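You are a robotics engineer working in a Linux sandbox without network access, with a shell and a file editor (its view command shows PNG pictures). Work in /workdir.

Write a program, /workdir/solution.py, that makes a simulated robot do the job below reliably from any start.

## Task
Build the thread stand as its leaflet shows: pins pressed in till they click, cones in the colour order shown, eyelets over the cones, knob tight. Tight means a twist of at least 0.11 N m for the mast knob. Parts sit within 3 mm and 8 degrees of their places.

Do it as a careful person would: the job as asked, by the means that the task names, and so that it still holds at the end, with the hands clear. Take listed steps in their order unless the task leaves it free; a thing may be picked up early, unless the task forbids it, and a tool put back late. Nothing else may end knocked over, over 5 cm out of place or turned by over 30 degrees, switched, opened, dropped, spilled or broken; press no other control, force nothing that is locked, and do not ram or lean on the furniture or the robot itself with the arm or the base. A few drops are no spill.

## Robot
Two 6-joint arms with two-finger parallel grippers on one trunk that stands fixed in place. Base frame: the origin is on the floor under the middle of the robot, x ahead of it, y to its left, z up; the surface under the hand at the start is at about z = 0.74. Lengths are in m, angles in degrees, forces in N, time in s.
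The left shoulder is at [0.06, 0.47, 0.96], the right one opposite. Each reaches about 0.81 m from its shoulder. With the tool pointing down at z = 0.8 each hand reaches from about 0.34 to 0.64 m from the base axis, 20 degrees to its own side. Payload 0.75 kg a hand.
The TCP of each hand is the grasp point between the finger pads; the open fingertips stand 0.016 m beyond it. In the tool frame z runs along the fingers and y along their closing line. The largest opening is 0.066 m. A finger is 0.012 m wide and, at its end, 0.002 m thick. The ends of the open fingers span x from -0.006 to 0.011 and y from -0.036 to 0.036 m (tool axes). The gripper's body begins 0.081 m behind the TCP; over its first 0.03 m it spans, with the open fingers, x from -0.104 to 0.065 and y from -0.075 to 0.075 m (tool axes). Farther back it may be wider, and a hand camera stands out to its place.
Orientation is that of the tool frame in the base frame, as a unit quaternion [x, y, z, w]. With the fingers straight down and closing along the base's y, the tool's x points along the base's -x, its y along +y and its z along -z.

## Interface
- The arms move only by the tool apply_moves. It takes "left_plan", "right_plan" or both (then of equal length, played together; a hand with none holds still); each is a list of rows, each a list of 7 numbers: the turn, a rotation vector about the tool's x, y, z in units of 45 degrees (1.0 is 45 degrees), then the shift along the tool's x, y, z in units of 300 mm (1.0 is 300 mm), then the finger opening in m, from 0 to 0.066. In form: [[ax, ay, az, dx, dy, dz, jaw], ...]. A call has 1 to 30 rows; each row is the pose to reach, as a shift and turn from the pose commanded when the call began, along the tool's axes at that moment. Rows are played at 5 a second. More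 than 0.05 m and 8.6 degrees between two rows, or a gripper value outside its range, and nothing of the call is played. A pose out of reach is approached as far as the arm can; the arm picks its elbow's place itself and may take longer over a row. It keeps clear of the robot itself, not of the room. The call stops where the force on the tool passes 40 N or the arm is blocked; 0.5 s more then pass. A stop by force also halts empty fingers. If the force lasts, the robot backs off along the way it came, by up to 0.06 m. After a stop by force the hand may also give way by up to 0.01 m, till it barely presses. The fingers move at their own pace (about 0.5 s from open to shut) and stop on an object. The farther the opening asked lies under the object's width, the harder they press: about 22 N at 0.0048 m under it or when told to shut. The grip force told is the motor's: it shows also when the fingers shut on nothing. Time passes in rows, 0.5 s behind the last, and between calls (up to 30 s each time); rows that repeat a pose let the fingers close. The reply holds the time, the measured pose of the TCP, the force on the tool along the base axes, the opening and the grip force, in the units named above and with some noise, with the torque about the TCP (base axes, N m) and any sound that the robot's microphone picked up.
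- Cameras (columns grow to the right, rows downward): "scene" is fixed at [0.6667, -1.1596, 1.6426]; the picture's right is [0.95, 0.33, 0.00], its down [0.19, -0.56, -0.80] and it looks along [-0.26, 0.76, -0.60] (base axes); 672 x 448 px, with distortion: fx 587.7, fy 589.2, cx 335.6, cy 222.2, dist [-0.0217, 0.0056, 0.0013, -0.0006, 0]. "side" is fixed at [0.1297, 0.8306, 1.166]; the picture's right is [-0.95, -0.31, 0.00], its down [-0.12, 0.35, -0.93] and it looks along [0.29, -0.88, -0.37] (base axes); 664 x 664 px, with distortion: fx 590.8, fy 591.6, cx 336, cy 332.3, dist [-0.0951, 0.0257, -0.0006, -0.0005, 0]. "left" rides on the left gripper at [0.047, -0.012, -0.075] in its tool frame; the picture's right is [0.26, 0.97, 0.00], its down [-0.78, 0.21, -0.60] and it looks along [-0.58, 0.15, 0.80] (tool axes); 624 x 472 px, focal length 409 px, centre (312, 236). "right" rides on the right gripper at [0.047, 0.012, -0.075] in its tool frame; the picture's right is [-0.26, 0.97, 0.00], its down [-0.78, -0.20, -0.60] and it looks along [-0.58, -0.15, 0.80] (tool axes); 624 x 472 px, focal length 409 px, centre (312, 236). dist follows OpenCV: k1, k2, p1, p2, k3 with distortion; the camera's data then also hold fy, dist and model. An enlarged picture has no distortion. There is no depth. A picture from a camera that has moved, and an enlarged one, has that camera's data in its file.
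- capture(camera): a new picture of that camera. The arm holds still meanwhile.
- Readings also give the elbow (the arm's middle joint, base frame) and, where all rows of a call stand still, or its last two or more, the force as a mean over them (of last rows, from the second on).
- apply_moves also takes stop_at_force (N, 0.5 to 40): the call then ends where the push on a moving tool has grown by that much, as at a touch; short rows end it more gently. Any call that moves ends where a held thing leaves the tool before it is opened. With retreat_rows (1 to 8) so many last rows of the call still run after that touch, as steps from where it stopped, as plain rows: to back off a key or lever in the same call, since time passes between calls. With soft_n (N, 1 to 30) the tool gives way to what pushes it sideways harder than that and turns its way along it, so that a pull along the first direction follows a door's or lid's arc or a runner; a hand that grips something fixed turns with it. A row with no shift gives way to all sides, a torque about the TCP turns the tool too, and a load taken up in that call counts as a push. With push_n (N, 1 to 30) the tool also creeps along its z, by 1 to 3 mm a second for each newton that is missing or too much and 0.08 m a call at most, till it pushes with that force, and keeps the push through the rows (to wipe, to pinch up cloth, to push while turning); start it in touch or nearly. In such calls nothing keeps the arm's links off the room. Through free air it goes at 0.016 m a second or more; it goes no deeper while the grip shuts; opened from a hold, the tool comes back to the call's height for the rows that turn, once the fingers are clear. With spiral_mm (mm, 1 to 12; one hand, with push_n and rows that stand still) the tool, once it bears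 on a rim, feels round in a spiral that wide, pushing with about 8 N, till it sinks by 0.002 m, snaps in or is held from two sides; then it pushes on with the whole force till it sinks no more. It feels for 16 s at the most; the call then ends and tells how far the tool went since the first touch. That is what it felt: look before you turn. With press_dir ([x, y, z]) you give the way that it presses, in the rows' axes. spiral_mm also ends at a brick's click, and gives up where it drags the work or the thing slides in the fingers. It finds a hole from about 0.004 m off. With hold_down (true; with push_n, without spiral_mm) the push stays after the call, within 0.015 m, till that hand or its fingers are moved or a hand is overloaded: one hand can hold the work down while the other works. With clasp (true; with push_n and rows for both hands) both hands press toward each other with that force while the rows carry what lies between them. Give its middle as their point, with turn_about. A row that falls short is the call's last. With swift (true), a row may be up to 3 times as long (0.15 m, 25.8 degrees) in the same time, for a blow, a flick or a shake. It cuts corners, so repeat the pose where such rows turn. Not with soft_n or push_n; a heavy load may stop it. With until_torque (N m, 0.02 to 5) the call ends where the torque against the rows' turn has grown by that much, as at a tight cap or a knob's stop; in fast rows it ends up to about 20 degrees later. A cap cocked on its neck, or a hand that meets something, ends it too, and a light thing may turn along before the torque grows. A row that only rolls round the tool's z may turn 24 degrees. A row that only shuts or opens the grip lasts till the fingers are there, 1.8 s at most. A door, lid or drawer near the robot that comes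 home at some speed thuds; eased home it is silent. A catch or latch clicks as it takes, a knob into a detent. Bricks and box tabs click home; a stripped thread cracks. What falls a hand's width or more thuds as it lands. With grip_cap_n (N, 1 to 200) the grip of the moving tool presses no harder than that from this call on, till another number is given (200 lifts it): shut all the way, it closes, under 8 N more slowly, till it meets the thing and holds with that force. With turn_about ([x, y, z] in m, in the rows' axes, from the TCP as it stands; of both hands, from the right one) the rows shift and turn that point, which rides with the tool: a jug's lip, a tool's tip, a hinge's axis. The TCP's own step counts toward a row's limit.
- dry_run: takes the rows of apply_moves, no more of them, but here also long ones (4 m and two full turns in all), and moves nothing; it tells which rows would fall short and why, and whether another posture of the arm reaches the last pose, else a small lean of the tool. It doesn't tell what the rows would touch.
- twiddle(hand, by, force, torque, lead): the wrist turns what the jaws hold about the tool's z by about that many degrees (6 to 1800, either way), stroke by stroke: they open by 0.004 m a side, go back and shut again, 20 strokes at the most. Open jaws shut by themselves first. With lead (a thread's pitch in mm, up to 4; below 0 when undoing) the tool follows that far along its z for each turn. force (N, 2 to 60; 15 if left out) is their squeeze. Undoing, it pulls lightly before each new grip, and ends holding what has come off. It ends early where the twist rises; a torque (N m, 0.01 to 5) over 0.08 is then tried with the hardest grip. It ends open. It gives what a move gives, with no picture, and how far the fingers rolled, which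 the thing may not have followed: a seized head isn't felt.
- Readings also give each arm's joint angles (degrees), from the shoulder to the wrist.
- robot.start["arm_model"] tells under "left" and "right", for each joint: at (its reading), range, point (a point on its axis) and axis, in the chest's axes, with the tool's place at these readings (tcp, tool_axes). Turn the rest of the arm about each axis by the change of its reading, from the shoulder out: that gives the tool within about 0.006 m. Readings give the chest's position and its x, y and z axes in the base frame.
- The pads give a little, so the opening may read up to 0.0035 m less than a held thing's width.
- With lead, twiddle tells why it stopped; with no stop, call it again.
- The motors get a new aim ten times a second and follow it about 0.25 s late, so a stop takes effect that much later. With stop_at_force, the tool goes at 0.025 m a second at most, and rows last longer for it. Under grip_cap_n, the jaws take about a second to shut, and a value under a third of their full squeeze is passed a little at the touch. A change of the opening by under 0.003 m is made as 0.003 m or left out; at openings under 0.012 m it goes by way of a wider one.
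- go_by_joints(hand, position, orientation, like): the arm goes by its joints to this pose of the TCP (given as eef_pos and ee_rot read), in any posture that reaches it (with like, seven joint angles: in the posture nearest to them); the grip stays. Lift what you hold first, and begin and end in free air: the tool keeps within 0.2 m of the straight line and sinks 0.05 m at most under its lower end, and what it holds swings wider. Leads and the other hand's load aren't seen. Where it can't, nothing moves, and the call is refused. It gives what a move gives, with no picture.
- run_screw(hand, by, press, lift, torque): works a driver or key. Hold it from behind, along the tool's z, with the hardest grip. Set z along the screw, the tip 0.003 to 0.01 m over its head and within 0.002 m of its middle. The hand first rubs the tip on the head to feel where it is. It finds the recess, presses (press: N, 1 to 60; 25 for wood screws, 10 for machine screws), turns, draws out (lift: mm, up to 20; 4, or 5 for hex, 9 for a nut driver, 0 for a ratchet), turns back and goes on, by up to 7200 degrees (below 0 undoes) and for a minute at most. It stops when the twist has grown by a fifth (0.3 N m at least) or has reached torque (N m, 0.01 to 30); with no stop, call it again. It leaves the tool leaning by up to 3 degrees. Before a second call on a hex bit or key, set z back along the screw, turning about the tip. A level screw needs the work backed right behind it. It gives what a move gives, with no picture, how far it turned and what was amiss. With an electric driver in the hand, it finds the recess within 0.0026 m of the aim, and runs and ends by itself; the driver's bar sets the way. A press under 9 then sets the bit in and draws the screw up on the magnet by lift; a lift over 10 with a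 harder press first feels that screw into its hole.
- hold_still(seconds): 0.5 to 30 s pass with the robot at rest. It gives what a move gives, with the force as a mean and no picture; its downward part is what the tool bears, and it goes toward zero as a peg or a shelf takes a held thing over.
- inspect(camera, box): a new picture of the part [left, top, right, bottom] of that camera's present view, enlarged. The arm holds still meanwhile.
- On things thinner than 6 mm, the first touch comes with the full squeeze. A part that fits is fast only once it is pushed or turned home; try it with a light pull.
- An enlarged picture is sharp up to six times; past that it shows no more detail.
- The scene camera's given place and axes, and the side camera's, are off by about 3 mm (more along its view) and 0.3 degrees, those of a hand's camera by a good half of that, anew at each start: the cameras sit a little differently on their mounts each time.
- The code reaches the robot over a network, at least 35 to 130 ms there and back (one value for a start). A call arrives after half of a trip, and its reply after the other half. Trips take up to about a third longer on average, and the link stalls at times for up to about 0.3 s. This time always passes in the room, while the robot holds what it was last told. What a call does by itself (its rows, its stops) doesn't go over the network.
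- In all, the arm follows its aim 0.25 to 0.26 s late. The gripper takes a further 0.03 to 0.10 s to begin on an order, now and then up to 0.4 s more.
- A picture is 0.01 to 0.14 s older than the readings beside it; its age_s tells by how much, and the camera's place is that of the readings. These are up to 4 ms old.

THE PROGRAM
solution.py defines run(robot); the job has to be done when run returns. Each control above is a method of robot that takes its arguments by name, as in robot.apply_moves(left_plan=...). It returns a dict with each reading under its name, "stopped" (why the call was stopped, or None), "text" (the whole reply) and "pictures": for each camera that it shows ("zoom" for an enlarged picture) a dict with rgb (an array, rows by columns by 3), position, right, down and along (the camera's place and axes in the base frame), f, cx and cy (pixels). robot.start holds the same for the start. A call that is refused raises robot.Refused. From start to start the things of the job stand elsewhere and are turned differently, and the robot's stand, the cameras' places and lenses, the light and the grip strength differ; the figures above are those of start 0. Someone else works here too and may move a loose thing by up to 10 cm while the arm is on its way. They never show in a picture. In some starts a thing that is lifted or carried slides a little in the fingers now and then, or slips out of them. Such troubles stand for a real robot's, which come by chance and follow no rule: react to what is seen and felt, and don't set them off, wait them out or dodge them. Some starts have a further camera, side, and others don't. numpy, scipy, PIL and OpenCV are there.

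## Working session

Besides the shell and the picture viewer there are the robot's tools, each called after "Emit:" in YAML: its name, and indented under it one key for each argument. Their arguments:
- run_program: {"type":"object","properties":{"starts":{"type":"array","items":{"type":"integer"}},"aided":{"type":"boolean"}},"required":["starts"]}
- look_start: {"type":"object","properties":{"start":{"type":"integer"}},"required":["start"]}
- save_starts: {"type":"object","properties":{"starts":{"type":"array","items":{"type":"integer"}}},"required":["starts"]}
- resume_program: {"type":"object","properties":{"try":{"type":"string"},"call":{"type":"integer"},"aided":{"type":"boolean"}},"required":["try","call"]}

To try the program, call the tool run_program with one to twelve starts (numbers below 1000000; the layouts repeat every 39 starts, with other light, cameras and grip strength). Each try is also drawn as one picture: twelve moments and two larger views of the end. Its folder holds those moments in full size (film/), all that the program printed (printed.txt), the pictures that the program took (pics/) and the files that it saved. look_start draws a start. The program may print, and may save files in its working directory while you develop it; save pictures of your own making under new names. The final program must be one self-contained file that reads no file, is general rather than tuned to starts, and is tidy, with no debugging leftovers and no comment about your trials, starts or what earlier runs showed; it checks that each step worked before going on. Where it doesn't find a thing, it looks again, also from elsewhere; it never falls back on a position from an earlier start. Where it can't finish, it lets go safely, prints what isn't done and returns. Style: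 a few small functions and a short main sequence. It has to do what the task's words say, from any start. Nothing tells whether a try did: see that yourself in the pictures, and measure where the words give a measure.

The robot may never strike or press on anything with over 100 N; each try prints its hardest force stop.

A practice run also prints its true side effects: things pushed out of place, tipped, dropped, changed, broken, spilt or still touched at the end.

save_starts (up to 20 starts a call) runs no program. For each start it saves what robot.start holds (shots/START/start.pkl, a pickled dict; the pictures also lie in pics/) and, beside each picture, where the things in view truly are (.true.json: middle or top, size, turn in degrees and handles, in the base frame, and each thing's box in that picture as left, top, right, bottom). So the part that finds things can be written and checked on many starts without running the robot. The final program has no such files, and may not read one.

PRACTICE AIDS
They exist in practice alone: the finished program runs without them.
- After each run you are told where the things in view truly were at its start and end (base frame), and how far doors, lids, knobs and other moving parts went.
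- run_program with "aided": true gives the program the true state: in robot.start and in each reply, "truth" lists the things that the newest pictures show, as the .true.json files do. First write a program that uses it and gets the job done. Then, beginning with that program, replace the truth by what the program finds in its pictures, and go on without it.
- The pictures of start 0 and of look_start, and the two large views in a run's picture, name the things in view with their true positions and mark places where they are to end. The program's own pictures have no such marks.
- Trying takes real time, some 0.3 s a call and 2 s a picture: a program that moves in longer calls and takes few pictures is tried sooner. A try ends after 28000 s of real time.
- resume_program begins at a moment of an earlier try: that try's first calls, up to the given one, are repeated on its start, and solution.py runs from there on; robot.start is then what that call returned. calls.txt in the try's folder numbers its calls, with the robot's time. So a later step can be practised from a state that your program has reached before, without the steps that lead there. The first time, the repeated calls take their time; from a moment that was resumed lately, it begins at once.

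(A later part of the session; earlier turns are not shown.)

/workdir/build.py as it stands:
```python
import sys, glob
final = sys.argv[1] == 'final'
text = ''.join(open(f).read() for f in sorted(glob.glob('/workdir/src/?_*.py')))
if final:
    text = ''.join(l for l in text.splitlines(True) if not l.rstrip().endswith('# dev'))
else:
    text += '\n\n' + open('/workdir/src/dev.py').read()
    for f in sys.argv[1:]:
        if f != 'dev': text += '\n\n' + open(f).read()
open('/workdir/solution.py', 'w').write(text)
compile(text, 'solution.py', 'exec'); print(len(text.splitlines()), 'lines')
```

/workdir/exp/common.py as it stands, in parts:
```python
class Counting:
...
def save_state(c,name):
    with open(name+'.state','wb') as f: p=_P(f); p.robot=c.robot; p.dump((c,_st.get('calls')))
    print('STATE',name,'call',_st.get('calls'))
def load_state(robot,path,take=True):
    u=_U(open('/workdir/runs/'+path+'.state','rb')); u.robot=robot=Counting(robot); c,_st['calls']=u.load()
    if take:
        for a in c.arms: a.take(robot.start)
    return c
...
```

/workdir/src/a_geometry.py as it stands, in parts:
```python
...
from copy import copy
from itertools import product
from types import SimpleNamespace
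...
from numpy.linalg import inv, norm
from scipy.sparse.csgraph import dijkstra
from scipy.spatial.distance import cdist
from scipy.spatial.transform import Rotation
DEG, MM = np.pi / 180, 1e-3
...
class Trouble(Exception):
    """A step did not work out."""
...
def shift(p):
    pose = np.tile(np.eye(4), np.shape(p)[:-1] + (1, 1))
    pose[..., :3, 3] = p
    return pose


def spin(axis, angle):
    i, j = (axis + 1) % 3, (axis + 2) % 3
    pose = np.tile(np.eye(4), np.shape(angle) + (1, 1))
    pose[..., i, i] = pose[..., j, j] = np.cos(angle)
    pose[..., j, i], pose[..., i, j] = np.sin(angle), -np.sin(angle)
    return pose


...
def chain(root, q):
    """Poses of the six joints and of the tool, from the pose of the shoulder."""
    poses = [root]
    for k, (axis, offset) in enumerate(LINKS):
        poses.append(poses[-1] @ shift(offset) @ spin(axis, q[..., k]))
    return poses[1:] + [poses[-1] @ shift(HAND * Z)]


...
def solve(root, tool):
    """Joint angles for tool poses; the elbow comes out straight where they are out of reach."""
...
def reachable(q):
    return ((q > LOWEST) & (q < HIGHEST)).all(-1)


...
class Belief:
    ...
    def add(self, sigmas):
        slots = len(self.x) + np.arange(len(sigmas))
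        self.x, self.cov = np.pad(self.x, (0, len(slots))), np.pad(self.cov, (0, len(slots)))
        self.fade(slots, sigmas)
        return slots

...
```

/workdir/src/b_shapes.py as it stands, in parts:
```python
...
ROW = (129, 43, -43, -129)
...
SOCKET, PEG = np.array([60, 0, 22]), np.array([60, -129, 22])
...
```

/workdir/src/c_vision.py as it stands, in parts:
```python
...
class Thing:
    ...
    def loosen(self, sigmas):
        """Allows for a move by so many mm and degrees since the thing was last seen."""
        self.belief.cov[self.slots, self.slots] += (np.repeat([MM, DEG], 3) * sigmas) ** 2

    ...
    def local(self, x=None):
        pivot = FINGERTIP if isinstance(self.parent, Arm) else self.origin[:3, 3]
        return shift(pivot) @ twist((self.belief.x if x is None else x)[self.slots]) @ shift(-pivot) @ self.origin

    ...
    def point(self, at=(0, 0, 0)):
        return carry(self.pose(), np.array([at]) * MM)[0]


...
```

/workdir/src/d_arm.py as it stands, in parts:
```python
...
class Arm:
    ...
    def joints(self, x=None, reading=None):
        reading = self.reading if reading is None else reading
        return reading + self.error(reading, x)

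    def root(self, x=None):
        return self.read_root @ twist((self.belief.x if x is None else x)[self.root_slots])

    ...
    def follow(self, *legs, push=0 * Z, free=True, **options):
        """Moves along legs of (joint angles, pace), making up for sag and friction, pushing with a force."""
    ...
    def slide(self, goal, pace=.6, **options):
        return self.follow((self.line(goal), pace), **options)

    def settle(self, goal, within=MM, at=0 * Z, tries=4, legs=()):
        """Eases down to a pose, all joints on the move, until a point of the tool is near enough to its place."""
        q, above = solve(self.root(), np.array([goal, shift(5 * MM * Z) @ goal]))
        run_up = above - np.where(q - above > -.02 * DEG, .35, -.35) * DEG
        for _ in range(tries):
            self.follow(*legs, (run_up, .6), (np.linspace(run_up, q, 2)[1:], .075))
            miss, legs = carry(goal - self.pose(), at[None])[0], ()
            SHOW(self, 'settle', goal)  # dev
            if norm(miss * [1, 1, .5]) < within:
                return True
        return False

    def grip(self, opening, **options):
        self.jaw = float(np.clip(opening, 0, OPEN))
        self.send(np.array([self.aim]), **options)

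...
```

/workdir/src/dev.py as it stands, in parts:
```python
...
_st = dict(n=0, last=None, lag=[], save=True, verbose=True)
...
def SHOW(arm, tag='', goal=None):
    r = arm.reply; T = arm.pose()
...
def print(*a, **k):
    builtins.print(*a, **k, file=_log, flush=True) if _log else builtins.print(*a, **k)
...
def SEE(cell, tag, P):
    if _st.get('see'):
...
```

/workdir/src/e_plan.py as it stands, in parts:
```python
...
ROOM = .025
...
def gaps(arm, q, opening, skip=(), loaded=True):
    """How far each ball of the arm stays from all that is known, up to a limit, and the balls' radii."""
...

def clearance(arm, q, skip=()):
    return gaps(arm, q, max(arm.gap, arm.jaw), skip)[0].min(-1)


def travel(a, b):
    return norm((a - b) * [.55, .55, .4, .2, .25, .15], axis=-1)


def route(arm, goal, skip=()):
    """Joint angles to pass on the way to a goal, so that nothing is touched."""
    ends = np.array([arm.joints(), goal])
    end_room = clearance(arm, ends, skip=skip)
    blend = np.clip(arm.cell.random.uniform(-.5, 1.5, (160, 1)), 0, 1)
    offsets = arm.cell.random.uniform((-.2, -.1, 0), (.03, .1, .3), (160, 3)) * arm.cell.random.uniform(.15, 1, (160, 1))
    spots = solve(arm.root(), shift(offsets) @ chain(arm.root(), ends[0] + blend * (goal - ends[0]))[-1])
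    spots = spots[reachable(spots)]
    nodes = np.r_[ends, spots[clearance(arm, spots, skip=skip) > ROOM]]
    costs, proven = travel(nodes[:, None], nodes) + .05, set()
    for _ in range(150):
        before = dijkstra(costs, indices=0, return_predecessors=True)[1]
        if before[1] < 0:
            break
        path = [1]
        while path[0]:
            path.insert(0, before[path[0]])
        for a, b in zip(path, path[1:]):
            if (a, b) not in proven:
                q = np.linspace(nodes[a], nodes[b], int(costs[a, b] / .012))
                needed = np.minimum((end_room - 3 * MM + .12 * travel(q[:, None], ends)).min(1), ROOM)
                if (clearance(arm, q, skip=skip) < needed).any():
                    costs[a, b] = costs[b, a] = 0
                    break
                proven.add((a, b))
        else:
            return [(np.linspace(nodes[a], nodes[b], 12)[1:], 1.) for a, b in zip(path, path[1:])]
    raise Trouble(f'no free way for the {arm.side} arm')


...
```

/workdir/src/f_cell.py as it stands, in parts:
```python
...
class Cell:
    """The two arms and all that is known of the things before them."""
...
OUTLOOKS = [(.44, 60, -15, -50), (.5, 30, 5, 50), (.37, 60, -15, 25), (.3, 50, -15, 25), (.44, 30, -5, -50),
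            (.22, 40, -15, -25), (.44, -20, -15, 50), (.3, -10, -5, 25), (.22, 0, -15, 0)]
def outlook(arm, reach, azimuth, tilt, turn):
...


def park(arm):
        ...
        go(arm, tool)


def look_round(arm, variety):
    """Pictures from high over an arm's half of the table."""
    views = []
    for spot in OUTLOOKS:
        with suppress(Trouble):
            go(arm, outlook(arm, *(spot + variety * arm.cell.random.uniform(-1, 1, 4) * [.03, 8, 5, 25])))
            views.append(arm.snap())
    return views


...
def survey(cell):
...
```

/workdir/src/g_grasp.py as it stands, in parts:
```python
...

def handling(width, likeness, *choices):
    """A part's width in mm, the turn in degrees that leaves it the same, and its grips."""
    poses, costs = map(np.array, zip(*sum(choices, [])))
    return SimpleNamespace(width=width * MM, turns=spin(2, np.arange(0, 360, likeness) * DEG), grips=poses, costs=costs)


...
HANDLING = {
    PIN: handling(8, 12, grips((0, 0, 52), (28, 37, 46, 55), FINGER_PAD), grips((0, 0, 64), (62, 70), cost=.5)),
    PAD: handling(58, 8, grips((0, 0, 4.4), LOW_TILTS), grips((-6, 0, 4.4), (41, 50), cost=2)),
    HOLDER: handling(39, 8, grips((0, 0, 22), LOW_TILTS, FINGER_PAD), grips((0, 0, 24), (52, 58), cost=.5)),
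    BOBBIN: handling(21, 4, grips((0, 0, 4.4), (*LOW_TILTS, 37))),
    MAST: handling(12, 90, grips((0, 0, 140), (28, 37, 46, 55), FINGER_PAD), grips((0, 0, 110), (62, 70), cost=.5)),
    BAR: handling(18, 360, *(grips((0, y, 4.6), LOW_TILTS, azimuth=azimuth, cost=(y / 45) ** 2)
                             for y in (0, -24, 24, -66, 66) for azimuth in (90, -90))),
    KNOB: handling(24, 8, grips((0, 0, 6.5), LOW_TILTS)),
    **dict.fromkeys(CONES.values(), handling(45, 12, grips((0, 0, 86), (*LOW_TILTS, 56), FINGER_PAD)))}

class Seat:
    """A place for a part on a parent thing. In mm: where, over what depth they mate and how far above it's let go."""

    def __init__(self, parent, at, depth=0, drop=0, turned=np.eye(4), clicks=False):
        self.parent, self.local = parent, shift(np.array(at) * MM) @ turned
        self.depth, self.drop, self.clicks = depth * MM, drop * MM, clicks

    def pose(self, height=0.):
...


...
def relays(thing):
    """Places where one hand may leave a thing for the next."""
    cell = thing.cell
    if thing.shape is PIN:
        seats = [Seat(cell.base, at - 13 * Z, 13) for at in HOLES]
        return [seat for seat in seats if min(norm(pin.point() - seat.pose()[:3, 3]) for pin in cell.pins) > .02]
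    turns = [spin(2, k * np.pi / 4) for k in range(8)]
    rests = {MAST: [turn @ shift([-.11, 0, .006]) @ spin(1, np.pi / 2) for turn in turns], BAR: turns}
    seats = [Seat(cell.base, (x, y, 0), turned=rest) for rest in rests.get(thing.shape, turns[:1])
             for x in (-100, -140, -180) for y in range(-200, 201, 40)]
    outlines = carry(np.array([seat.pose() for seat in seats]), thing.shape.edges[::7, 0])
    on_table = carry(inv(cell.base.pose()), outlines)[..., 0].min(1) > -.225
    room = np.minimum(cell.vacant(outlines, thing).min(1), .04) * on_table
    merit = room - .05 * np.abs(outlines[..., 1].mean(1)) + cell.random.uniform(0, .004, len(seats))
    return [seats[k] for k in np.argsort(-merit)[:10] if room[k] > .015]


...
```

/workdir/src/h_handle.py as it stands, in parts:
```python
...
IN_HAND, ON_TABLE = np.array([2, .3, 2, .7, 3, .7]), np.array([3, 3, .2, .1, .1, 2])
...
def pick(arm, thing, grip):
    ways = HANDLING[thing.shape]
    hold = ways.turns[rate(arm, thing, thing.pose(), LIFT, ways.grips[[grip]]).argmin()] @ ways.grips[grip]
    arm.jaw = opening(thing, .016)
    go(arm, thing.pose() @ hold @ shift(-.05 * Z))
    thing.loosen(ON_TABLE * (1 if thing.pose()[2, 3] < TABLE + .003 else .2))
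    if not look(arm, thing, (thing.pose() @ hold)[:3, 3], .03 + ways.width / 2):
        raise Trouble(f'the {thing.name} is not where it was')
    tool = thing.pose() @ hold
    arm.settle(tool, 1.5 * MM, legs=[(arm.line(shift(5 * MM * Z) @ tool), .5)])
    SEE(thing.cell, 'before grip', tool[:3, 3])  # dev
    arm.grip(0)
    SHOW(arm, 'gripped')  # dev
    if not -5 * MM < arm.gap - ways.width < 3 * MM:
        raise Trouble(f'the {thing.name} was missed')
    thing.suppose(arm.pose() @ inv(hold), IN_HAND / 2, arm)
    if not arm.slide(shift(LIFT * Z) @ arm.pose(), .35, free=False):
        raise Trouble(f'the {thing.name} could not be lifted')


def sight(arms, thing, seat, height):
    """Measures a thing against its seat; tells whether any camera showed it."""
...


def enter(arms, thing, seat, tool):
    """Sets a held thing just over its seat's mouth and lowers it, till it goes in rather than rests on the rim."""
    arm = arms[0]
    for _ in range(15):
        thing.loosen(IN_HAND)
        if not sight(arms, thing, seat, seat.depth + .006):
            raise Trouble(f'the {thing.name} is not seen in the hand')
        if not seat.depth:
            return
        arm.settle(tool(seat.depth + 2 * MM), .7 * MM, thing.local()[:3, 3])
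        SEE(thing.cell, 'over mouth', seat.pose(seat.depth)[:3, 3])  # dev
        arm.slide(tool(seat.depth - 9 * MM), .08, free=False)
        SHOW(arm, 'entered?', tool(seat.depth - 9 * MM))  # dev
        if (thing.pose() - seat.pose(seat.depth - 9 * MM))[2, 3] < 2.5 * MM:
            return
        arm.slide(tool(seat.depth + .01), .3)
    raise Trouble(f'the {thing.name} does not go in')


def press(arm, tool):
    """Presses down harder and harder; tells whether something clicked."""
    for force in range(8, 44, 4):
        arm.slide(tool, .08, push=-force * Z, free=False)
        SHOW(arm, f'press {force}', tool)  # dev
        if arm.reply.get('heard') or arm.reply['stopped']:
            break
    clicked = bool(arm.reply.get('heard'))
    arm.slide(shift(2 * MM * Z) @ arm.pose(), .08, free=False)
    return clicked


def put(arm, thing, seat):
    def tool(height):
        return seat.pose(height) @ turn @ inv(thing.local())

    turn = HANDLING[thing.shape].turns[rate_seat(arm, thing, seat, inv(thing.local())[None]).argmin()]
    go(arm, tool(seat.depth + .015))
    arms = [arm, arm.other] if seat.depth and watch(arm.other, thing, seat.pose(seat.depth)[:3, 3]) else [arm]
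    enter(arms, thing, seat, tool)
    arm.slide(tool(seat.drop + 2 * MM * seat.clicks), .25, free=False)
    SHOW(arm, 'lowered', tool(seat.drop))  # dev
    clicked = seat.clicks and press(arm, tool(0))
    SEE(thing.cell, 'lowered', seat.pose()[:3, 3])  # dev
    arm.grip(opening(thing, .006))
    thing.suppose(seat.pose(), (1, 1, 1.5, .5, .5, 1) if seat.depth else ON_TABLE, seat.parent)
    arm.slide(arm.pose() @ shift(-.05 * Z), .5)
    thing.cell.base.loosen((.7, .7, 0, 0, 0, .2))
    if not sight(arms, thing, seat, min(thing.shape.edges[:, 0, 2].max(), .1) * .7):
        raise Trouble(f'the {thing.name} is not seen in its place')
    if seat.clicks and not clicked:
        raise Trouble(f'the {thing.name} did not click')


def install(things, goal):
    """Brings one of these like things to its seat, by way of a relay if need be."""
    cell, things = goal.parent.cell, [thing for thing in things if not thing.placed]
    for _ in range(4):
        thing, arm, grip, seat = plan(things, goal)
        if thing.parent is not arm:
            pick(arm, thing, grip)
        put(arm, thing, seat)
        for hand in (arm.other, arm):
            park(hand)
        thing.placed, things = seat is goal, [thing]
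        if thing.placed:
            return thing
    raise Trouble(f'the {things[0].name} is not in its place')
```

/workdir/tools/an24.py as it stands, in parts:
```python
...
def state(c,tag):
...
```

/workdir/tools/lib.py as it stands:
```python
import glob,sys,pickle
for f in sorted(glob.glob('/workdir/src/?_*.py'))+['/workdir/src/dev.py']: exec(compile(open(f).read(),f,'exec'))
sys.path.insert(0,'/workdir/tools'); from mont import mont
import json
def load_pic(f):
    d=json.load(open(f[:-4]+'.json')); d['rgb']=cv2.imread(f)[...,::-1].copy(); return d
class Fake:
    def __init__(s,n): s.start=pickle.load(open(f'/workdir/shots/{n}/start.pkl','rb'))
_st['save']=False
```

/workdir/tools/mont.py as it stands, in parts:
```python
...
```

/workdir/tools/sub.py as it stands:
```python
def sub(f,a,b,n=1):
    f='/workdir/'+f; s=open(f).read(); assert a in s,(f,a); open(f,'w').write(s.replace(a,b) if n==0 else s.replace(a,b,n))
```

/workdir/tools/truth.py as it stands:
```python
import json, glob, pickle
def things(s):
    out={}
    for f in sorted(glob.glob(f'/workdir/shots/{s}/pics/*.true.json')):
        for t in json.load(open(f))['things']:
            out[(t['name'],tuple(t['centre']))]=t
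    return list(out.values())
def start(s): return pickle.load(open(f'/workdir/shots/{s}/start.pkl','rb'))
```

View /workdir/view/a.png

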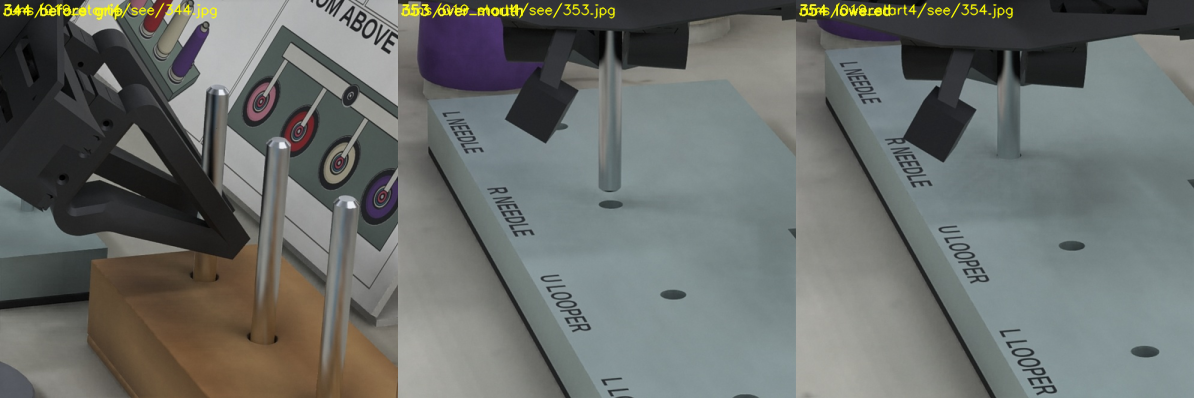

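```bash
cd /workdir && python - <<'E'
exec(open('/workdir/tools/sub.py').read())
s=open('/workdir/src/h_handle.py').read(); a=s.index('def enter('); b=s.index('def press(')
s=s[:a]+'''def lower(arm, thing, seat, tool):
    """Lowers a held thing step by step; gives the height over its seat at which it stops."""
    stalls, height = 0, (thing.pose() - seat.pose())[2, 3]
    while stalls < 3 and height > seat.drop + 2 * MM:
        arm.slide(tool(max(height - .012, seat.drop)), .1, push=-2.5 * stalls * Z, free=False)
        before, height = height, (thing.pose() - seat.pose())[2, 3]
        stalls = stalls + 1 if height > before - 2 * MM else 0
        SHOW(arm, f'lower {height / MM:.1f}', tool(height))  # dev
    return height


def enter(arms, thing, seat, tool):
    """Sets a held thing just over its seat and lowers it, and again where it comes to rest on a rim."""
    arm, height = arms[0], seat.depth
    for _ in range(15):
        thing.loosen(IN_HAND)
        if not sight(arms, thing, seat, height + .006):
            raise Trouble(f'the {thing.name} is not seen in the hand')
        arm.settle(tool(height + 3 * MM), (seat.play, 3.5 * MM), thing.local()[:3, 3])
        SEE(thing.cell, 'over mouth', seat.pose(height)[:3, 3])  # dev
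        height = lower(arm, thing, seat, tool)
        if height < seat.drop + 2 * MM + .004 * (not seat.depth):
            return
        arm.slide(tool(height + .01), .3)
    raise Trouble(f'the {thing.name} does not go in')


'''+s[b:]
s=s.replace('''    arm.slide(tool(seat.drop + 2 * MM * seat.clicks), .25, free=False)
    SHOW(arm, 'lowered', tool(seat.drop))  # dev
''','')
s=s.replace("arm.settle(tool, 1.5 * MM, legs=","arm.settle(shift(-.5 * MM * Z) @ tool, (2 * MM, 2.2 * MM), legs=")
open('/workdir/src/h_handle.py','w').write(s)
sub('src/d_arm.py','within=MM, at=0 * Z','within, at=0 * Z')
sub('src/d_arm.py','norm(miss * [1, 1, .5]) < within','norm(miss[:2]) < within[0] and abs(miss[2]) < within[1]')
sub('src/g_grasp.py','drop=0, turned=np.eye(4), clicks=False','drop=0, play=3, turned=np.eye(4), clicks=False')
sub('src/g_grasp.py','self.depth, self.drop, self.clicks = depth * MM, drop * MM, clicks','self.depth, self.drop, self.play, self.clicks = depth * MM, drop * MM, play * MM, clicks')
sub('src/g_grasp.py','Seat(cell.base, at - 13 * Z, 13)','Seat(cell.base, at - 13 * Z, 13, 2, 1)')
E
cat >> exp/common.py <<'E'
def steps(c):
    on={}
    for k in (1,2,0,3): yield f'pin{k}', lambda: install(c.pins,Seat(c.base,(0,ROW[k],3.6),18.4,7,1,clicks=True))
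    pin=lambda k: min(c.pins,key=lambda p:norm(p.point()-c.base.point((0,ROW[k],0))))
    for k in (1,2,0,3): yield f'pad{k}', lambda: install(c.pads,Seat(pin(k),(0,0,18.4),85,3,1.5))
    for k in (1,2,0,3): yield f'holder{k}', lambda: install(c.holders,Seat(pin(k),(0,0,26.4),77,3,1))
    yield 'bobbin', lambda: install([c.bobbin],Seat(c.base,PEG,18,10,.5))
    yield 'mast', lambda: install([c.mast],Seat(c.base,SOCKET-18*Z,18,1,.5))
    for k in (1,2,0,3): yield f'cone{k}', lambda: install([c.cones[[0,1,3,2][k]]],Seat(pin(k),(0,0,26.4),77,3,2))
    yield 'bar', lambda: install([c.bar],Seat(c.mast,(0,0,199),25,2,.5))
def go_on(robot,state,last,**st):
    st={**dict(save=True,verbose=True,see=True,adopt=False),**st}
    if state: c=load_state(robot,state)
    else:
        c=Cell(Counting(robot)); _st.update(save=False,verbose=False,adopt=False); survey(c); save_state(c,'survey')
    _st.update(st); _st.setdefault('cams',list(robot.start['pictures'])); begun=not state or state.endswith('survey')
    for name,step in steps(c):
        if begun:
            try: step()
            except Trouble as e: print('TROUBLE',name,e); save_state(c,'trouble'); return c
            save_state(c,name)
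            if name==last: break
        begun=begun or state.endswith(name)
    return c
E
cat > exp/e10.py <<'E'
def run(robot): go_on(robot,'019_start4/pin1','holder1',cams=['side'])
E
python build.py exp/common.py exp/e10.py
```

```text
1304 lines
```

Emit:
resume_program:
  try: "runs/019_start4"
  call: 70
  aided: true

```text
start 4: the program ran to its end; ended at 271 s after 113 calls; force stops 0; side effects: none; picture: runs/020_start4/film.png
truly, at the start (base frame, m): felt pad middle [0.394, -0.128, 0.744], turned -2.0 degrees; cone holder middle [0.357, -0.364, 0.759], turned 176.0 degrees; overlock cone middle [0.57, 0.494, 0.795], turned 160.0 degrees; felt pad middle [0.486, -0.156, 0.744], turned -103.0 degrees; cone holder middle [0.499, -0.321, 0.759], turned -17.0 degrees; overlock cone middle [0.479, 0.507, 0.795], turned 115.0 degrees; felt pad middle [0.341, 0.017, 0.744], turned 157.0 degrees; cone holder middle [0.448, -0.397, 0.759], turned -106.0 degrees; overlock cone middle [0.584, 0.396, 0.795], turned -32.0 degrees; felt pad middle [0.343, -0.264, 0.744], turned -21.0 degrees; cone holder middle [0.318, -0.132, 0.759], turned 64.0 degrees; overlock cone middle [0.488, 0.326, 0.795], turned 96.0 degrees; mast middle [0.584, -0.34, 0.856], turned -90.0 degrees; guide bar middle [0.357, 0.411, 0.746], turned -81.0 degrees; wound bobbin middle [0.371, 0.159, 0.745], turned 111.0 degrees; spool pin middle [0.585, -0.14, 0.795], turned -90.0 degrees
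truly, at the end (base frame, m): felt pad middle [0.394, -0.128, 0.744], turned -2.0 degrees; cone holder middle [0.357, -0.364, 0.759], turned 176.0 degrees; overlock cone middle [0.57, 0.494, 0.795], turned 160.0 degrees; felt pad middle [0.486, -0.156, 0.744], turned -103.0 degrees; cone holder middle [0.499, -0.321, 0.759], turned -17.0 degrees; overlock cone middle [0.479, 0.507, 0.795], turned 115.0 degrees; felt pad middle [0.341, 0.017, 0.744], turned 157.0 degrees; cone holder middle [0.448, -0.397, 0.759], turned -106.0 degrees; overlock cone middle [0.584, 0.396, 0.795], turned -32.0 degrees; felt pad middle [0.343, -0.264, 0.744], turned -21.0 degrees; cone holder middle [0.318, -0.132, 0.759], turned 64.0 degrees; overlock cone middle [0.488, 0.326, 0.795], turned 96.0 degrees; mast middle [0.583, -0.341, 0.856], turned -90.0 degrees; guide bar middle [0.357, 0.411, 0.746], turned -81.0 degrees; wound bobbin middle [0.371, 0.159, 0.745], turned 111.0 degrees; spool pin middle [0.492, 0.128, 0.795], turned -6.0 degrees
```

```bash
cd /workdir && cat > tools/log.sh <<'E'
#!/bin/bash
# brief log: drops good fits and the force columns
grep -v "not in view" /workdir/runs/$1/log.txt | awk '!/^   fit/ || /FAIL/' | sed -E 's/ M \[[^]]*\]//; s/ +/ /g; s/ sd \[[^]]*\]//' | cut -c1-${2:-170}
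E
chmod +x tools/log.sh; tools/log.sh 020_start4 | tail -75
```

```text
PLAN pin at [ 583. -188. 744.] right cost 0.8 tilt 37 off 0 goal [ 0. -43. 4.]
140.1 r settle p [ 583.5 -188.8 802.6] err [ 0.8 -0.9 1.5] [-0. 0.1 -0.2] F [0.8 0.3 1.8] gap 0.0237 0.0 
141.4 r gripped p [ 583.4 -188.3 802. ] F [1.57 1.61 2.74] gap 0.0066 33.0 
 watch left merit 1.95 az 112 el 25 dist 0.25
 where pin [-3. 2.6 33.7] lean [0.1 0.1] yaw 60.0 own [0.3 0.5 0.6 0. 0.3 0.3]
153.9 r settle p [489. 43.3 823.4] err [0.1 0.4 0.5] [ 0.4 -0.2 -0.1] F [2.6 0.7 1.5] gap 0.0066 33.1 
155.3 r lower 12.7 p [489.7 44.3 814.2] err [ 0.8 1.4 -0. ] [ 0.1 -0.1 -0. ] F [-6.5 -7.8 4.6] gap 0.0066 33.4 
156.4 r lower 11.9 p [489.8 44.8 813.4] err [ 1. 1.9 -0. ] [ 0.2 -0.6 0.2] F [1.3 0.4 4.3] gap 0.0066 32.9 
157.4 r lower 8.4 p [488.6 43.4 809.8] err [-0.3 0.4 0. ] [-0.1 0. 0.1] F [-2.2 -3.9 4.6] gap 0.0066 33.1 
158.6 r press 8 p [489.4 43.9 805.7] err [0.6 1. 4.3] [ 0. 0. -0.1] F [-4.9 -4.9 11.9] gap 0.0066 33.6 
159.6 r press 12 p [489.4 44. 801.9] err [0.6 1. 0.4] [-0.1 0. -0. ] F [-1. -0.3 10.5] gap 0.0066 32.9 {'heard': 'snap'}
 where pin [-0.1 -0.1 0.4] lean [-0.7 -0.4] yaw 0.0 own [-0.1 -0.1 0.4 0.4 -0.7 0. ]
STATE pin2 call 103
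PLAN pin at [ 584. -238. 744.] right cost 4.1 tilt 28 off 0 relay [ 0. -129. 9.]
181.3 r settle p [ 585.4 -239.6 801. ] err [ 1.2 -1.7 -0.2] [ 0.1 -0.2 0. ] F [2.5 0.9 2.3] gap 0.0237 0.1 
183.1 r settle p [ 584.1 -238.8 801.4] err [-0.1 -0.9 0.2] [ 0. -0.2 0.1] F [1.9 0.7 2.1] gap 0.0237 0.1 
184.4 r gripped p [ 583.7 -238.6 801. ] F [-0.19 -0.51 2.49] gap 0.0066 33.1 
 watch left merit 1.83 az 132 el 13 dist 0.26
 where pin [-3.3 3.2 26.7] lean [-0.2 0.6] yaw 48.0 own [-1.3 0.4 -0.1 0.5 -0.1 -0.2]
198.2 r settle p [489.6 -42. 820.2] err [ 0.4 1.2 -1.4] [-0.1 0.1 0.3] F [1.7 0.5 1.1] gap 0.0066 33.1 
200.0 r settle p [488.7 -43. 821.7] err [-0.5 0.1 0.1] [-0.3 -0. 0.1] F [1.9 0.6 1.4] gap 0.0066 32.9 
201.6 r lower 7.5 p [489.3 -42.9 813.2] err [ 0.1 0.3 -0. ] [ 0.1 -0.2 0.1] F [ 0. -0.4 3.9] gap 0.0066 32.8 
202.7 r lower 6.7 p [489.8 -42. 812.3] err [ 0.6 1.1 -0. ] [ 0.3 -0.1 -0. ] F [-6.9 -7.4 4.2] gap 0.0066 33.1 
203.8 r lower 3.8 p [489.6 -42.5 809.4] err [ 0.4 0.6 -0. ] [ 0.3 -0.3 -0. ] F [-2.2 -1.6 3.6] gap 0.0066 32.8 
 where pin [ 0.2 -0.2 1.6] lean [-0.8 -0.6] yaw -0.0 own [ 0.2 -0.2 1.6 0.6 -0.8 -0. ]
PLAN pin at [490. -42. 750.] left cost 0.8 tilt 37 off 0 goal [ 0. 129. 4.]
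224.6 l settle p [491.5 -40.9 809.1] err [3.4 1.2 1.7] [-0.4 -0.1 0.5] F [ 2.1 -2. 1.4] gap 0.0239 0.1 
226.5 l settle p [489.6 -41.4 805.9] err [ 1.5 0.7 -1.5] [ 0. -0.2 0. ] F [-1.6 2.2 1.4] gap 0.0239 0.0 
227.8 l gripped p [488.5 -40.9 804.2] F [-3.77 3.75 2.51] gap 0.0064 32.6 
 watch right merit 1.35 az -160 el 12 dist 0.29
 where pin [ 0.5 6.9 36.5] lean [-1.7 -4.4] yaw 119.5 own [-3.2 1.4 -1. 0.3 -4.5 0.6]
247.1 l settle p [488.4 214.7 817.1] err [-0.1 0.9 -3. ] [ 0.2 0.4 -0.3] F [-1.4 1.3 1.5] gap 0.0066 33.3 
248.9 l settle p [487.5 213.8 821.3] err [-0.9 -0.1 1.2] [-0.1 0.1 0.3] F [-2.5 1.5 1. ] gap 0.0066 32.5 
250.8 l settle p [487.9 213.2 819.7] err [-0.5 -0.7 -0.4] [ 0.1 -0.3 0.1] F [-0.9 0.7 0.5] gap 0.0066 33.1 
252.4 l lower 15.7 p [489.1 213.1 814.5] err [ 0.7 -0.8 0. ] [ 0. -0.7 0.1] F [-2.7 -0.6 10.4] gap 0.0067 32.8 
253.7 l lower 15.7 p [489.3 213.1 814.4] err [ 0.9 -0.8 -0. ] [ 0.1 -0.5 -0.3] F [-4.6 1.7 10.8] gap 0.0066 33.0 
254.9 l lower 15.9 p [489.9 213. 814.6] err [ 1.5 -0.9 0. ] [-0. -0.8 -0.1] F [-4.7 3.7 12.6] gap 0.0067 32.7 
256.2 l lower 15.8 p [490. 213. 814.5] err [ 1.6 -0.9 0. ] [-0. -0.7 -0.2] F [-3. -0.2 13.7] gap 0.0067 33.2 
 where pin [ 0.6 -1.3 27.4] lean [0.8 2.2] yaw 120.3 own [-3.6 0.2 -1.5 0.4 -2.3 0.1]
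260.0 l settle p [487.7 213.7 818.1] err [ 0.6 -0.1 1.4] [-0.1 -0.3 0.1] F [ 0.9 -1.1 0.9] gap 0.0066 32.3 
261.6 l lower 10.6 p [487.3 213.8 808.4] err [ 0.2 -0.1 -0. ] [ 0.3 -0.2 -0.1] F [-2. 0.6 5.1] gap 0.0066 33.1 
262.5 l lower 9.9 p [487.6 213.8 807.8] err [ 0.5 -0.1 -0. ] [ 0.1 -0.2 -0.1] F [ 0.1 -0.8 6.5] gap 0.0066 33.4 
263.3 l lower 9.7 p [487.6 213.8 807.6] err [ 0.5 -0.1 -0. ] [ 0.1 -0.2 -0.1] F [-0.7 -0.4 6.1] gap 0.0066 33.2 
264.1 l lower 7.1 p [487.6 213.9 804.9] err [ 0.5 0. -0. ] [ 0.2 -0. -0.2] F [-3.8 5. 4. ] gap 0.0066 32.9 
265.3 l press 8 p [487.6 213.8 800.6] err [ 0.5 -0.1 2.8] [ 0.1 0.1 -0.2] F [-3.6 3.7 11.7] gap 0.0066 33.1 
266.1 l press 12 p [487.7 213.6 800.2] err [ 0.6 -0.3 2.4] [ 0. -0.1 0. ] F [ 1. -1.2 11.7] gap 0.0066 32.8 
266.9 l press 16 p [487.5 213.7 795.9] err [ 0.3 -0.2 -1.9] [ 0.1 -0. -0.2] F [ 1.3 -1.2 10.7] gap 0.0066 33.6 {'heard': 'snap'}
 where pin [ 0.1 0.1 -0.9] lean [0.2 0.1] yaw 0.0 own [ 0.1 0.1 -0.9 -0.1 0.2 0. ]
TROUBLE pin0 no free way for the right arm
STATE trouble call 183
```

```bash
cd /workdir && cat >> tools/off.py <<'E'
exec(open('/workdir/exp/common.py').read())
def state(path): return load_state(Fake(int(path.split('/')[0].split('start')[1])),path,take=False)
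E
cat > /tmp/t.py <<'E'
exec(open('/workdir/tools/off.py').read())
c=state('020_start4/trouble'); L,R=c.arms
for a in c.arms: print((a.joints()/DEG).round(),a.pose()[:3,3],clearance(a,a.joints()[None]))
g=solve(R.root(),outlook(R,*OUTLOOKS[-1])); print(g/DEG,clearance(R,np.linspace(R.joints(),g,20)))
for k in range(6):
    try: print(len(route(R,g)))
    except Trouble as e: print(e)
E
python /tmp/t.py
```

```text
[ -46.   44.   71.   33.   79. -117.] [0.474 0.19  0.841] [0.015]
[ 80.  61.  51. -55.  59.  93.] [0.308 0.124 0.807] [0.05]
[ -0.177 -16.375 106.887   0.242 104.65   -0.185] [ 0.05   0.023 -0.008 -0.02   0.015  0.027  0.05   0.05   0.05   0.05   0.05   0.05   0.05   0.05   0.05   0.05   0.05   0.05   0.05   0.05 ]
2
2
2
2
2
2
```

```bash
cd /workdir && python - <<'E'
exec(open('/workdir/tools/sub.py').read())
s=open('/workdir/src/e_plan.py').read(); a=s.index('def route(')
s=s[:a]+'''def route(arm, goal, count):
    """Joint angles to pass on the way to a goal so that nothing is touched, from so many random ones."""
    ends, random = np.array([arm.joints(), goal]), arm.cell.random
    end_room, blend = clearance(arm, ends), np.clip(random.uniform(-.5, 1.5, (count, 1)), 0, 1)
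    offsets = random.uniform((-.2, -.1, 0), (.03, .1, .3), (count, 3)) * random.uniform(.15, 1, (count, 1))
    spots = solve(arm.root(), shift(offsets) @ chain(arm.root(), ends[0] + blend * (goal - ends[0]))[-1])
    spots = spots[reachable(spots)]
    nodes = np.r_[ends, spots[clearance(arm, spots) > ROOM]]
    costs, proven = travel(nodes[:, None], nodes) + .05, set()
    for _ in range(2 * count):
        before = dijkstra(costs, indices=0, return_predecessors=True)[1]
        if before[1] < 0:
            break
        path = [1]
        while path[0]:
            path.insert(0, before[path[0]])
        for a, b in zip(path, path[1:]):
            if (a, b) not in proven:
                q = np.linspace(nodes[a], nodes[b], int(costs[a, b] / .012))
                needed = np.minimum((end_room - 3 * MM + .12 * travel(q[:, None], ends)).min(1), ROOM)
                if (clearance(arm, q) < needed).any():
                    costs[a, b] = costs[b, a] = 0
                    break
                proven.add((a, b))
        else:
            return [(np.linspace(nodes[a], nodes[b], 12)[1:], 1.) for a, b in zip(path, path[1:])]


def go(arm, tool):
    goal = solve(arm.root(), tool)
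    legs = route(arm, goal, 100) or route(arm, goal, 200) or route(arm, goal, 400)
    if not legs:
        raise Trouble(f'no free way for the {arm.side} arm')
    if not arm.follow(*legs):
        raise Trouble(f'the {arm.side} arm was stopped on its way')
'''
s=s.replace('''def clearance(arm, q, skip=()):
    return gaps(arm, q, max(arm.gap, arm.jaw), skip)[0].min(-1)''','''def clearance(arm, q):
    return gaps(arm, q, max(arm.gap, arm.jaw))[0].min(-1)''')
open('/workdir/src/e_plan.py','w').write(s)
E
cat > exp/e10.py <<'E'
def run(robot): go_on(robot,'020_start4/pin2','holder1',cams=['side'])
E
python build.py exp/common.py exp/e10.py
```

```text
1306 lines
```

Emit:
resume_program:
  try: "runs/020_start4"
  call: 103
  aided: true

```text
start 4: the program ran to its end; ended at 262 s after 69 calls; force stops 0; side effects: none; picture: runs/021_start4/film.png
truly, at the start (base frame, m): felt pad middle [0.394, -0.128, 0.744], turned -2.0 degrees; cone holder middle [0.357, -0.364, 0.759], turned 176.0 degrees; overlock cone middle [0.57, 0.494, 0.795], turned 160.0 degrees; felt pad middle [0.486, -0.156, 0.744], turned -103.0 degrees; cone holder middle [0.499, -0.321, 0.759], turned -17.0 degrees; overlock cone middle [0.479, 0.507, 0.795], turned 115.0 degrees; felt pad middle [0.341, 0.017, 0.744], turned 157.0 degrees; cone holder middle [0.448, -0.397, 0.759], turned -106.0 degrees; overlock cone middle [0.584, 0.396, 0.795], turned -32.0 degrees; felt pad middle [0.343, -0.264, 0.744], turned -21.0 degrees; cone holder middle [0.318, -0.132, 0.759], turned 64.0 degrees; overlock cone middle [0.488, 0.326, 0.795], turned 96.0 degrees; mast middle [0.584, -0.34, 0.856], turned -90.0 degrees; guide bar middle [0.357, 0.411, 0.746], turned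 -81.0 degrees; wound bobbin middle [0.371, 0.159, 0.745], turned 111.0 degrees; spool pin middle [0.585, -0.14, 0.795], turned -90.0 degrees
truly, at the end (base frame, m): felt pad middle [0.394, -0.128, 0.744], turned -2.0 degrees; cone holder middle [0.357, -0.364, 0.759], turned 176.0 degrees; overlock cone middle [0.57, 0.494, 0.795], turned 160.0 degrees; felt pad middle [0.486, -0.156, 0.744], turned -103.0 degrees; cone holder middle [0.499, -0.321, 0.759], turned -17.0 degrees; overlock cone middle [0.479, 0.507, 0.795], turned 115.0 degrees; felt pad middle [0.341, 0.017, 0.744], turned 157.0 degrees; cone holder middle [0.448, -0.397, 0.759], turned -106.0 degrees; overlock cone middle [0.584, 0.396, 0.795], turned -32.0 degrees; felt pad middle [0.343, -0.264, 0.744], turned -21.0 degrees; cone holder middle [0.318, -0.132, 0.759], turned 64.0 degrees; overlock cone middle [0.488, 0.326, 0.795], turned 96.0 degrees; mast middle [0.584, -0.34, 0.856], turned -90.0 degrees; guide bar middle [0.357, 0.411, 0.746], turned -81.0 degrees; wound bobbin middle [0.371, 0.159, 0.745], turned 111.0 degrees; spool pin middle [0.492, 0.128, 0.795], turned -6.0 degrees
```

```bash
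cd /workdir && tools/log.sh 021_start4 | tail -12; cat > /tmp/t.py <<'E'
exec(open('/workdir/tools/off.py').read())
c=state('021_start4/trouble'); L,R=c.arms
for a in c.arms: print((a.joints()/DEG).round(),a.pose()[:3,3],clearance(a,a.joints()[None]))
g=solve(R.root(),outlook(R,*OUTLOOKS[-1])); print(g/DEG,clearance(R,np.linspace(R.joints(),g,20)))
for k in range(6):
    try: print(len(route(R,g,100)))
    except Exception as e: print(e)
E
python /tmp/t.py
```

```text
247.4 l settle p [486.9 214. 818.7] err [-0.4 -1.7 1.9] [-0.2 -0. -0.1] F [ 1.5 -1.4 0.2] gap 0.0066 33.2 
249.3 l settle p [487.3 216. 815. ] err [-0. 0.3 -1.7] [ 0. 0. -0.1] F [ 1.6 -1.6 1.9] gap 0.0066 32.8 
250.9 l lower 17.6 p [488.5 215.5 812.9] err [ 1.2 -0.2 -0. ] [ 0.2 -0.6 -0.3] F [-5.8 2.3 11.7] gap 0.0067 32.7 
252.2 l lower 11.0 p [489. 214.9 806.3] err [ 1.7 -0.8 -0. ] [ 0.2 -0.4 0. ] F [-1.7 -0.6 4.9] gap 0.0066 32.8 
253.2 l lower 9.9 p [488.8 215.2 805.2] err [ 1.5 -0.5 -0. ] [ 0.1 -0.6 0.2] F [ 2.2 -1.6 4.7] gap 0.0066 33.3 
254.0 l lower 7.6 p [488.6 215.6 802.9] err [ 1.4 -0.1 -0. ] [-0.1 -0.4 -0. ] F [ 1.7 -2.5 4.7] gap 0.0066 33.3 
255.2 l press 8 p [488.3 215.7 799.3] err [ 1. -0. 4.] [ 0. -0.6 -0. ] F [ 1.8 -2.3 10.4] gap 0.0066 33.1 
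256.2 l press 12 p [488.9 215.3 798.5] err [ 1.6 -0.4 3.2] [ 0. -0.5 -0. ] F [-6. 3.8 12.9] gap 0.0066 33.1 
257.2 l press 16 p [488.6 215.7 794.6] err [ 1.3 -0. -0.8] [ 0.1 -0.2 -0.1] F [ 3. -4. 14.2] gap 0.0066 32.5 {'heard': 'snap'}
 where pin [ 0.1 -0.1 -0.1] lean [-0. 0.5] yaw -0.1 own [ 0.1 -0.1 -0.1 -0.5 -0. -0.1]
TROUBLE pin0 no free way for the right arm
STATE trouble call 172
[ -48.   46.   70.   37.   81. -120.] [0.474 0.188 0.839] [0.01]
[ 79.  62.  48. -58.  38.  78.] [0.292 0.197 0.823] [0.047]
[ -0.134 -16.359 106.868   0.233 104.669  -0.14 ] [ 0.047 -0.    -0.039 -0.039 -0.028 -0.023  0.018  0.05   0.05   0.05   0.05   0.05   0.05   0.05   0.05   0.05   0.05   0.05   0.05   0.05 ]
2
2
object of type 'NoneType' has no len()
2
2
object of type 'NoneType' has no len()
```

```bash
cd /workdir && python - <<'E'
exec(open('/workdir/tools/sub.py').read())
s=open('/workdir/src/e_plan.py').read(); a=s.index('def route(')
s=s[:a]+'''def route(arm, goal, count=200):
    """Legs of a way to a goal on which nothing is touched, through two random postures at most."""
    @cache
    def free(a, b):
        q = np.linspace(nodes[a], nodes[b], int(costs[a, b] / .012))
        needed = np.minimum((end_room - 3 * MM + .12 * travel(q[:, None], ends)).min(1), ROOM)
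        return a == b or (clearance(arm, q) > needed).all()

    ends, random = np.array([arm.joints(), goal]), arm.cell.random
    end_room, blend = clearance(arm, ends), np.clip(random.uniform(-.5, 1.5, (count, 1)), 0, 1)
    offsets = random.uniform((-.2, -.1, 0), (.03, .2, .3), (count, 3)) * random.uniform(.15, 1, (count, 1))
    tools = shift(offsets * np.sign(arm.shoulder)) @ chain(arm.root(), ends[0] + blend * (goal - ends[0]))[-1]
    spots = solve(arm.root(), tools)
    spots = spots[reachable(spots)]
    nodes = np.r_[ends, spots[clearance(arm, spots) > ROOM]]
    costs = travel(nodes[:, None], nodes) + .05 * (1 - np.eye(len(nodes)))
    for a, b in zip(*np.unravel_index(np.argsort(costs[:, :1] + costs + costs[1], None), costs.shape)):
        if (not a or free(0, a)) and (b == 1 or free(b, 1)) and (a == b or free(a, b)):
            path = nodes[list(dict.fromkeys([0, a, b, 1]))]
            return [(np.linspace(start, end, 12)[1:], 1.) for start, end in zip(path, path[1:])]
        if free.cache_info().misses > 4 * count:
            break
    raise Trouble(f'no free way for the {arm.side} arm')


def go(arm, tool):
    if not arm.follow(*route(arm, solve(arm.root(), tool))):
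        raise Trouble(f'the {arm.side} arm was stopped on its way')
'''
s=s.replace("return a == b or (clearance","return (clearance")
s=s.replace("if (not a or free(0, a)) and (b == 1 or free(b, 1)) and (a == b or free(a, b)):","if all(start == end or free(start, end) for start, end in [(0, a), (b, 1), (a, b)]):")
open('/workdir/src/e_plan.py','w').write(s)
sub('src/a_geometry.py','from scipy.sparse.csgraph import dijkstra\n','')
sub('src/a_geometry.py','from itertools','from functools import cache\nfrom itertools')
sub('src/f_cell.py','''def look_round(''','''def park_both(first):
    with suppress(Trouble):
        park(first)
    park(first.other)
    park(first)


def look_round(''')
sub('src/h_handle.py','''        for hand in (arm.other, arm):
            park(hand)
''','''        park_both(arm.other)
''')
E
cat >> /tmp/t.py <<'E'
t0=time.time()
for k in range(20):
    try: print(len(route(R,g)),end=' ')
    except Exception as e: print(e)
print(time.time()-t0)
E
python /tmp/t.py | tail -3; python build.py exp/common.py exp/e10.py
```

```text
2 no free way for the right arm
2 no free way for the right arm
2 2 2 2 3 2 2 2 2 2 2 2 3 2 3 2 121.17119598388672
1305 lines
```

Emit:
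resume_program:
  try: "runs/020_start4"
  call: 103
  aided: true

```text
start 4: the program ran to its end; ended at 361 s after 140 calls; force stops 0; side effects: ts pad2 is still touched; picture: runs/022_start4/film.png
truly, at the start (base frame, m): felt pad middle [0.394, -0.128, 0.744], turned -2.0 degrees; cone holder middle [0.357, -0.364, 0.759], turned 176.0 degrees; overlock cone middle [0.57, 0.494, 0.795], turned 160.0 degrees; felt pad middle [0.486, -0.156, 0.744], turned -103.0 degrees; cone holder middle [0.499, -0.321, 0.759], turned -17.0 degrees; overlock cone middle [0.479, 0.507, 0.795], turned 115.0 degrees; felt pad middle [0.341, 0.017, 0.744], turned 157.0 degrees; cone holder middle [0.448, -0.397, 0.759], turned -106.0 degrees; overlock cone middle [0.584, 0.396, 0.795], turned -32.0 degrees; felt pad middle [0.343, -0.264, 0.744], turned -21.0 degrees; cone holder middle [0.318, -0.132, 0.759], turned 64.0 degrees; overlock cone middle [0.488, 0.326, 0.795], turned 96.0 degrees; mast middle [0.584, -0.34, 0.856], turned -90.0 degrees; guide bar middle [0.357, 0.411, 0.746], turned -81.0 degrees; wound bobbin middle [0.371, 0.159, 0.745], turned 111.0 degrees; spool pin middle [0.585, -0.14, 0.795], turned -90.0 degrees
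truly, at the end (base frame, m): felt pad middle [0.394, -0.128, 0.744], turned -2.0 degrees; cone holder middle [0.357, -0.364, 0.759], turned 176.0 degrees; overlock cone middle [0.57, 0.494, 0.795], turned 160.0 degrees; felt pad middle [0.486, -0.156, 0.744], turned -103.0 degrees; cone holder middle [0.499, -0.321, 0.759], turned -17.0 degrees; overlock cone middle [0.479, 0.507, 0.795], turned 115.0 degrees; felt pad middle [0.344, 0.013, 0.744], turned 163.0 degrees; cone holder middle [0.448, -0.397, 0.759], turned -106.0 degrees; overlock cone middle [0.584, 0.396, 0.795], turned -32.0 degrees; felt pad middle [0.343, -0.264, 0.744], turned -21.0 degrees; cone holder middle [0.318, -0.132, 0.759], turned 64.0 degrees; overlock cone middle [0.488, 0.326, 0.795], turned 96.0 degrees; mast middle [0.584, -0.34, 0.856], turned -90.0 degrees; guide bar middle [0.357, 0.411, 0.746], turned -81.0 degrees; wound bobbin middle [0.371, 0.159, 0.745], turned 111.0 degrees; spool pin middle [0.492, 0.128, 0.795], turned -6.0 degrees
```

```bash
cd /workdir && tools/log.sh 022_start4 | tail -14; python tools/mont.py view/a.png 3 0.6 $(ls runs/022_start4/see/* | tail -1) $(ls runs/022_start4/fits/* | tail -2)
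```

```text
330.2 r lower 10.5 p [490.6 -42.2 810.1] err [0.7 0.1 0. ] [ 0. -0.5 0. ] F [0.1 0.6 4.1] gap 0.0066 33.1 
331.0 r lower 9.0 p [491.1 -41.7 808.5] err [1.2 0.7 0. ] [-0.1 0. -0.2] F [-8.5 -6.9 3.6] gap 0.0066 33.1 
332.2 r press 8 p [490.9 -41.8 804.1] err [1. 0.5 4.5] [-0.2 -0.1 0.4] F [ 0.3 -1.2 11. ] gap 0.0066 32.7 
333.2 r press 12 p [490.7 -42. 801. ] err [0.8 0.3 1.4] [ 0.1 -0.3 0.4] F [ 3.3 2.3 10.3] gap 0.0066 32.9 
334.0 r press 16 p [490.3 -42.3 799.5] err [ 0.4 0. -0.1] [ 0. -0.2 0.4] F [-2.9 -3.5 10.9] gap 0.0066 33.3 {'heard': 'snap'}
 where pin [-0.3 -0.1 1.9] lean [ 0.3 -0.3] yaw -0.1 own [-0.3 -0.1 1.9 0.3 0.3 -0.1]
STATE pin3 call 234
PLAN felt pad at [339. 17. 740.] left cost 0.3 tilt 12 off 0 goal [ 0. 0. 18.]
355.7 l settle p [342.4 13. 762.7] err [ 1.7 -1.9 3.4] [-0.6 -0.3 0.6] F [-2.9 3.5 1.9] gap 0.0657 0.1 
357.5 l settle p [338.9 16.9 757.2] err [-1.8 2. -2.1] [ 0.5 0.3 -0.1] F [0.4 0.7 5.4] gap 0.0657 0.3 
359.3 l settle p [339.5 14.5 758.6] err [-1.2 -0.4 -0.7] [-0.2 0.2 0. ] F [ 1.3 -0.3 1.9] gap 0.0657 0.0 
361.1 l gripped p [340.6 15.4 757.7] F [-0.58 0.23 4.54] gap 0.0361 29.4 
TROUBLE pad1 the felt pad was missed
STATE trouble call 243
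```

View /workdir/view/a.png

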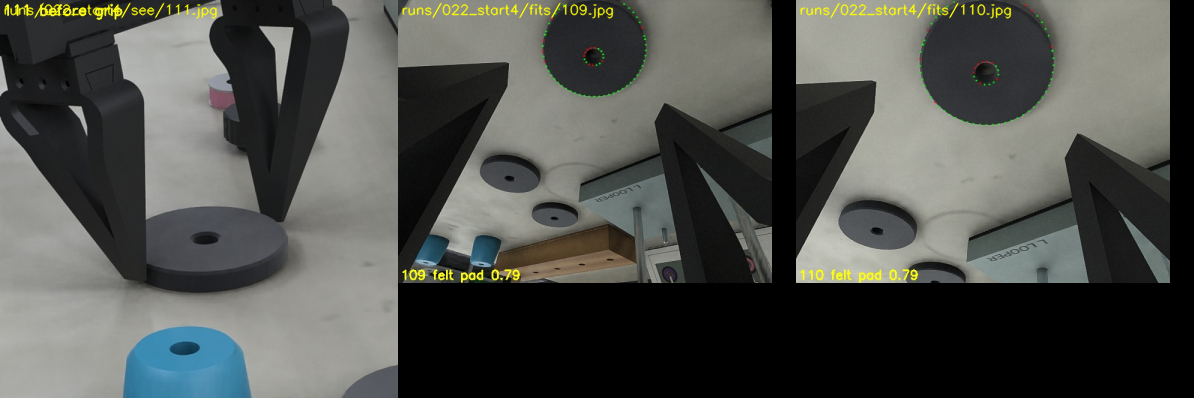

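```bash
cd /workdir && python - <<'E'
exec(open('/workdir/tools/sub.py').read())
f='src/g_grasp.py'
sub(f,'def handling(width, likeness, *choices):\n    """A part\'s width in mm, the turn','def handling(width, force, likeness, *choices):\n    """A part\'s width in mm, the squeeze in N that it gets, the turn')
sub(f,"    return SimpleNamespace(width=width * MM, turns=spin(2, np.arange(0, 360, likeness) * DEG), grips=poses, costs=costs)","    turns = spin(2, np.arange(0, 360, likeness) * DEG)\n    return SimpleNamespace(width=width * MM, force=force, turns=turns, grips=poses, costs=costs)")
for a,b in [('handling(8, 12','handling(8, 200, 12'),('handling(58, 8','handling(55, 8, 8'),('handling(39, 8','handling(39, 15, 8'),('handling(21, 4','handling(21, 12, 4'),('handling(12, 90','handling(12, 200, 90'),('handling(18, 360','handling(18, 200, 360'),('handling(24, 8','handling(24, 15, 8'),('handling(45, 12','handling(45, 15, 12')]: sub(f,a,b)
sub(f,'handling(55, 8, 8','handling(58, 8, 8')
sub('src/h_handle.py','arm.grip(0)','arm.grip(0, grip_cap_n=ways.force)')
sub('src/h_handle.py','if not -5 * MM < arm.gap - ways.width < 3 * MM:','if not .8 * ways.width - 2 * MM < arm.gap < ways.width + 3 * MM:')
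E
cat > exp/e10.py <<'E'
def run(robot): go_on(robot,'022_start4/pin3','holder2',cams=['side'])
E
python build.py exp/common.py exp/e10.py
```

```text
1306 lines
```

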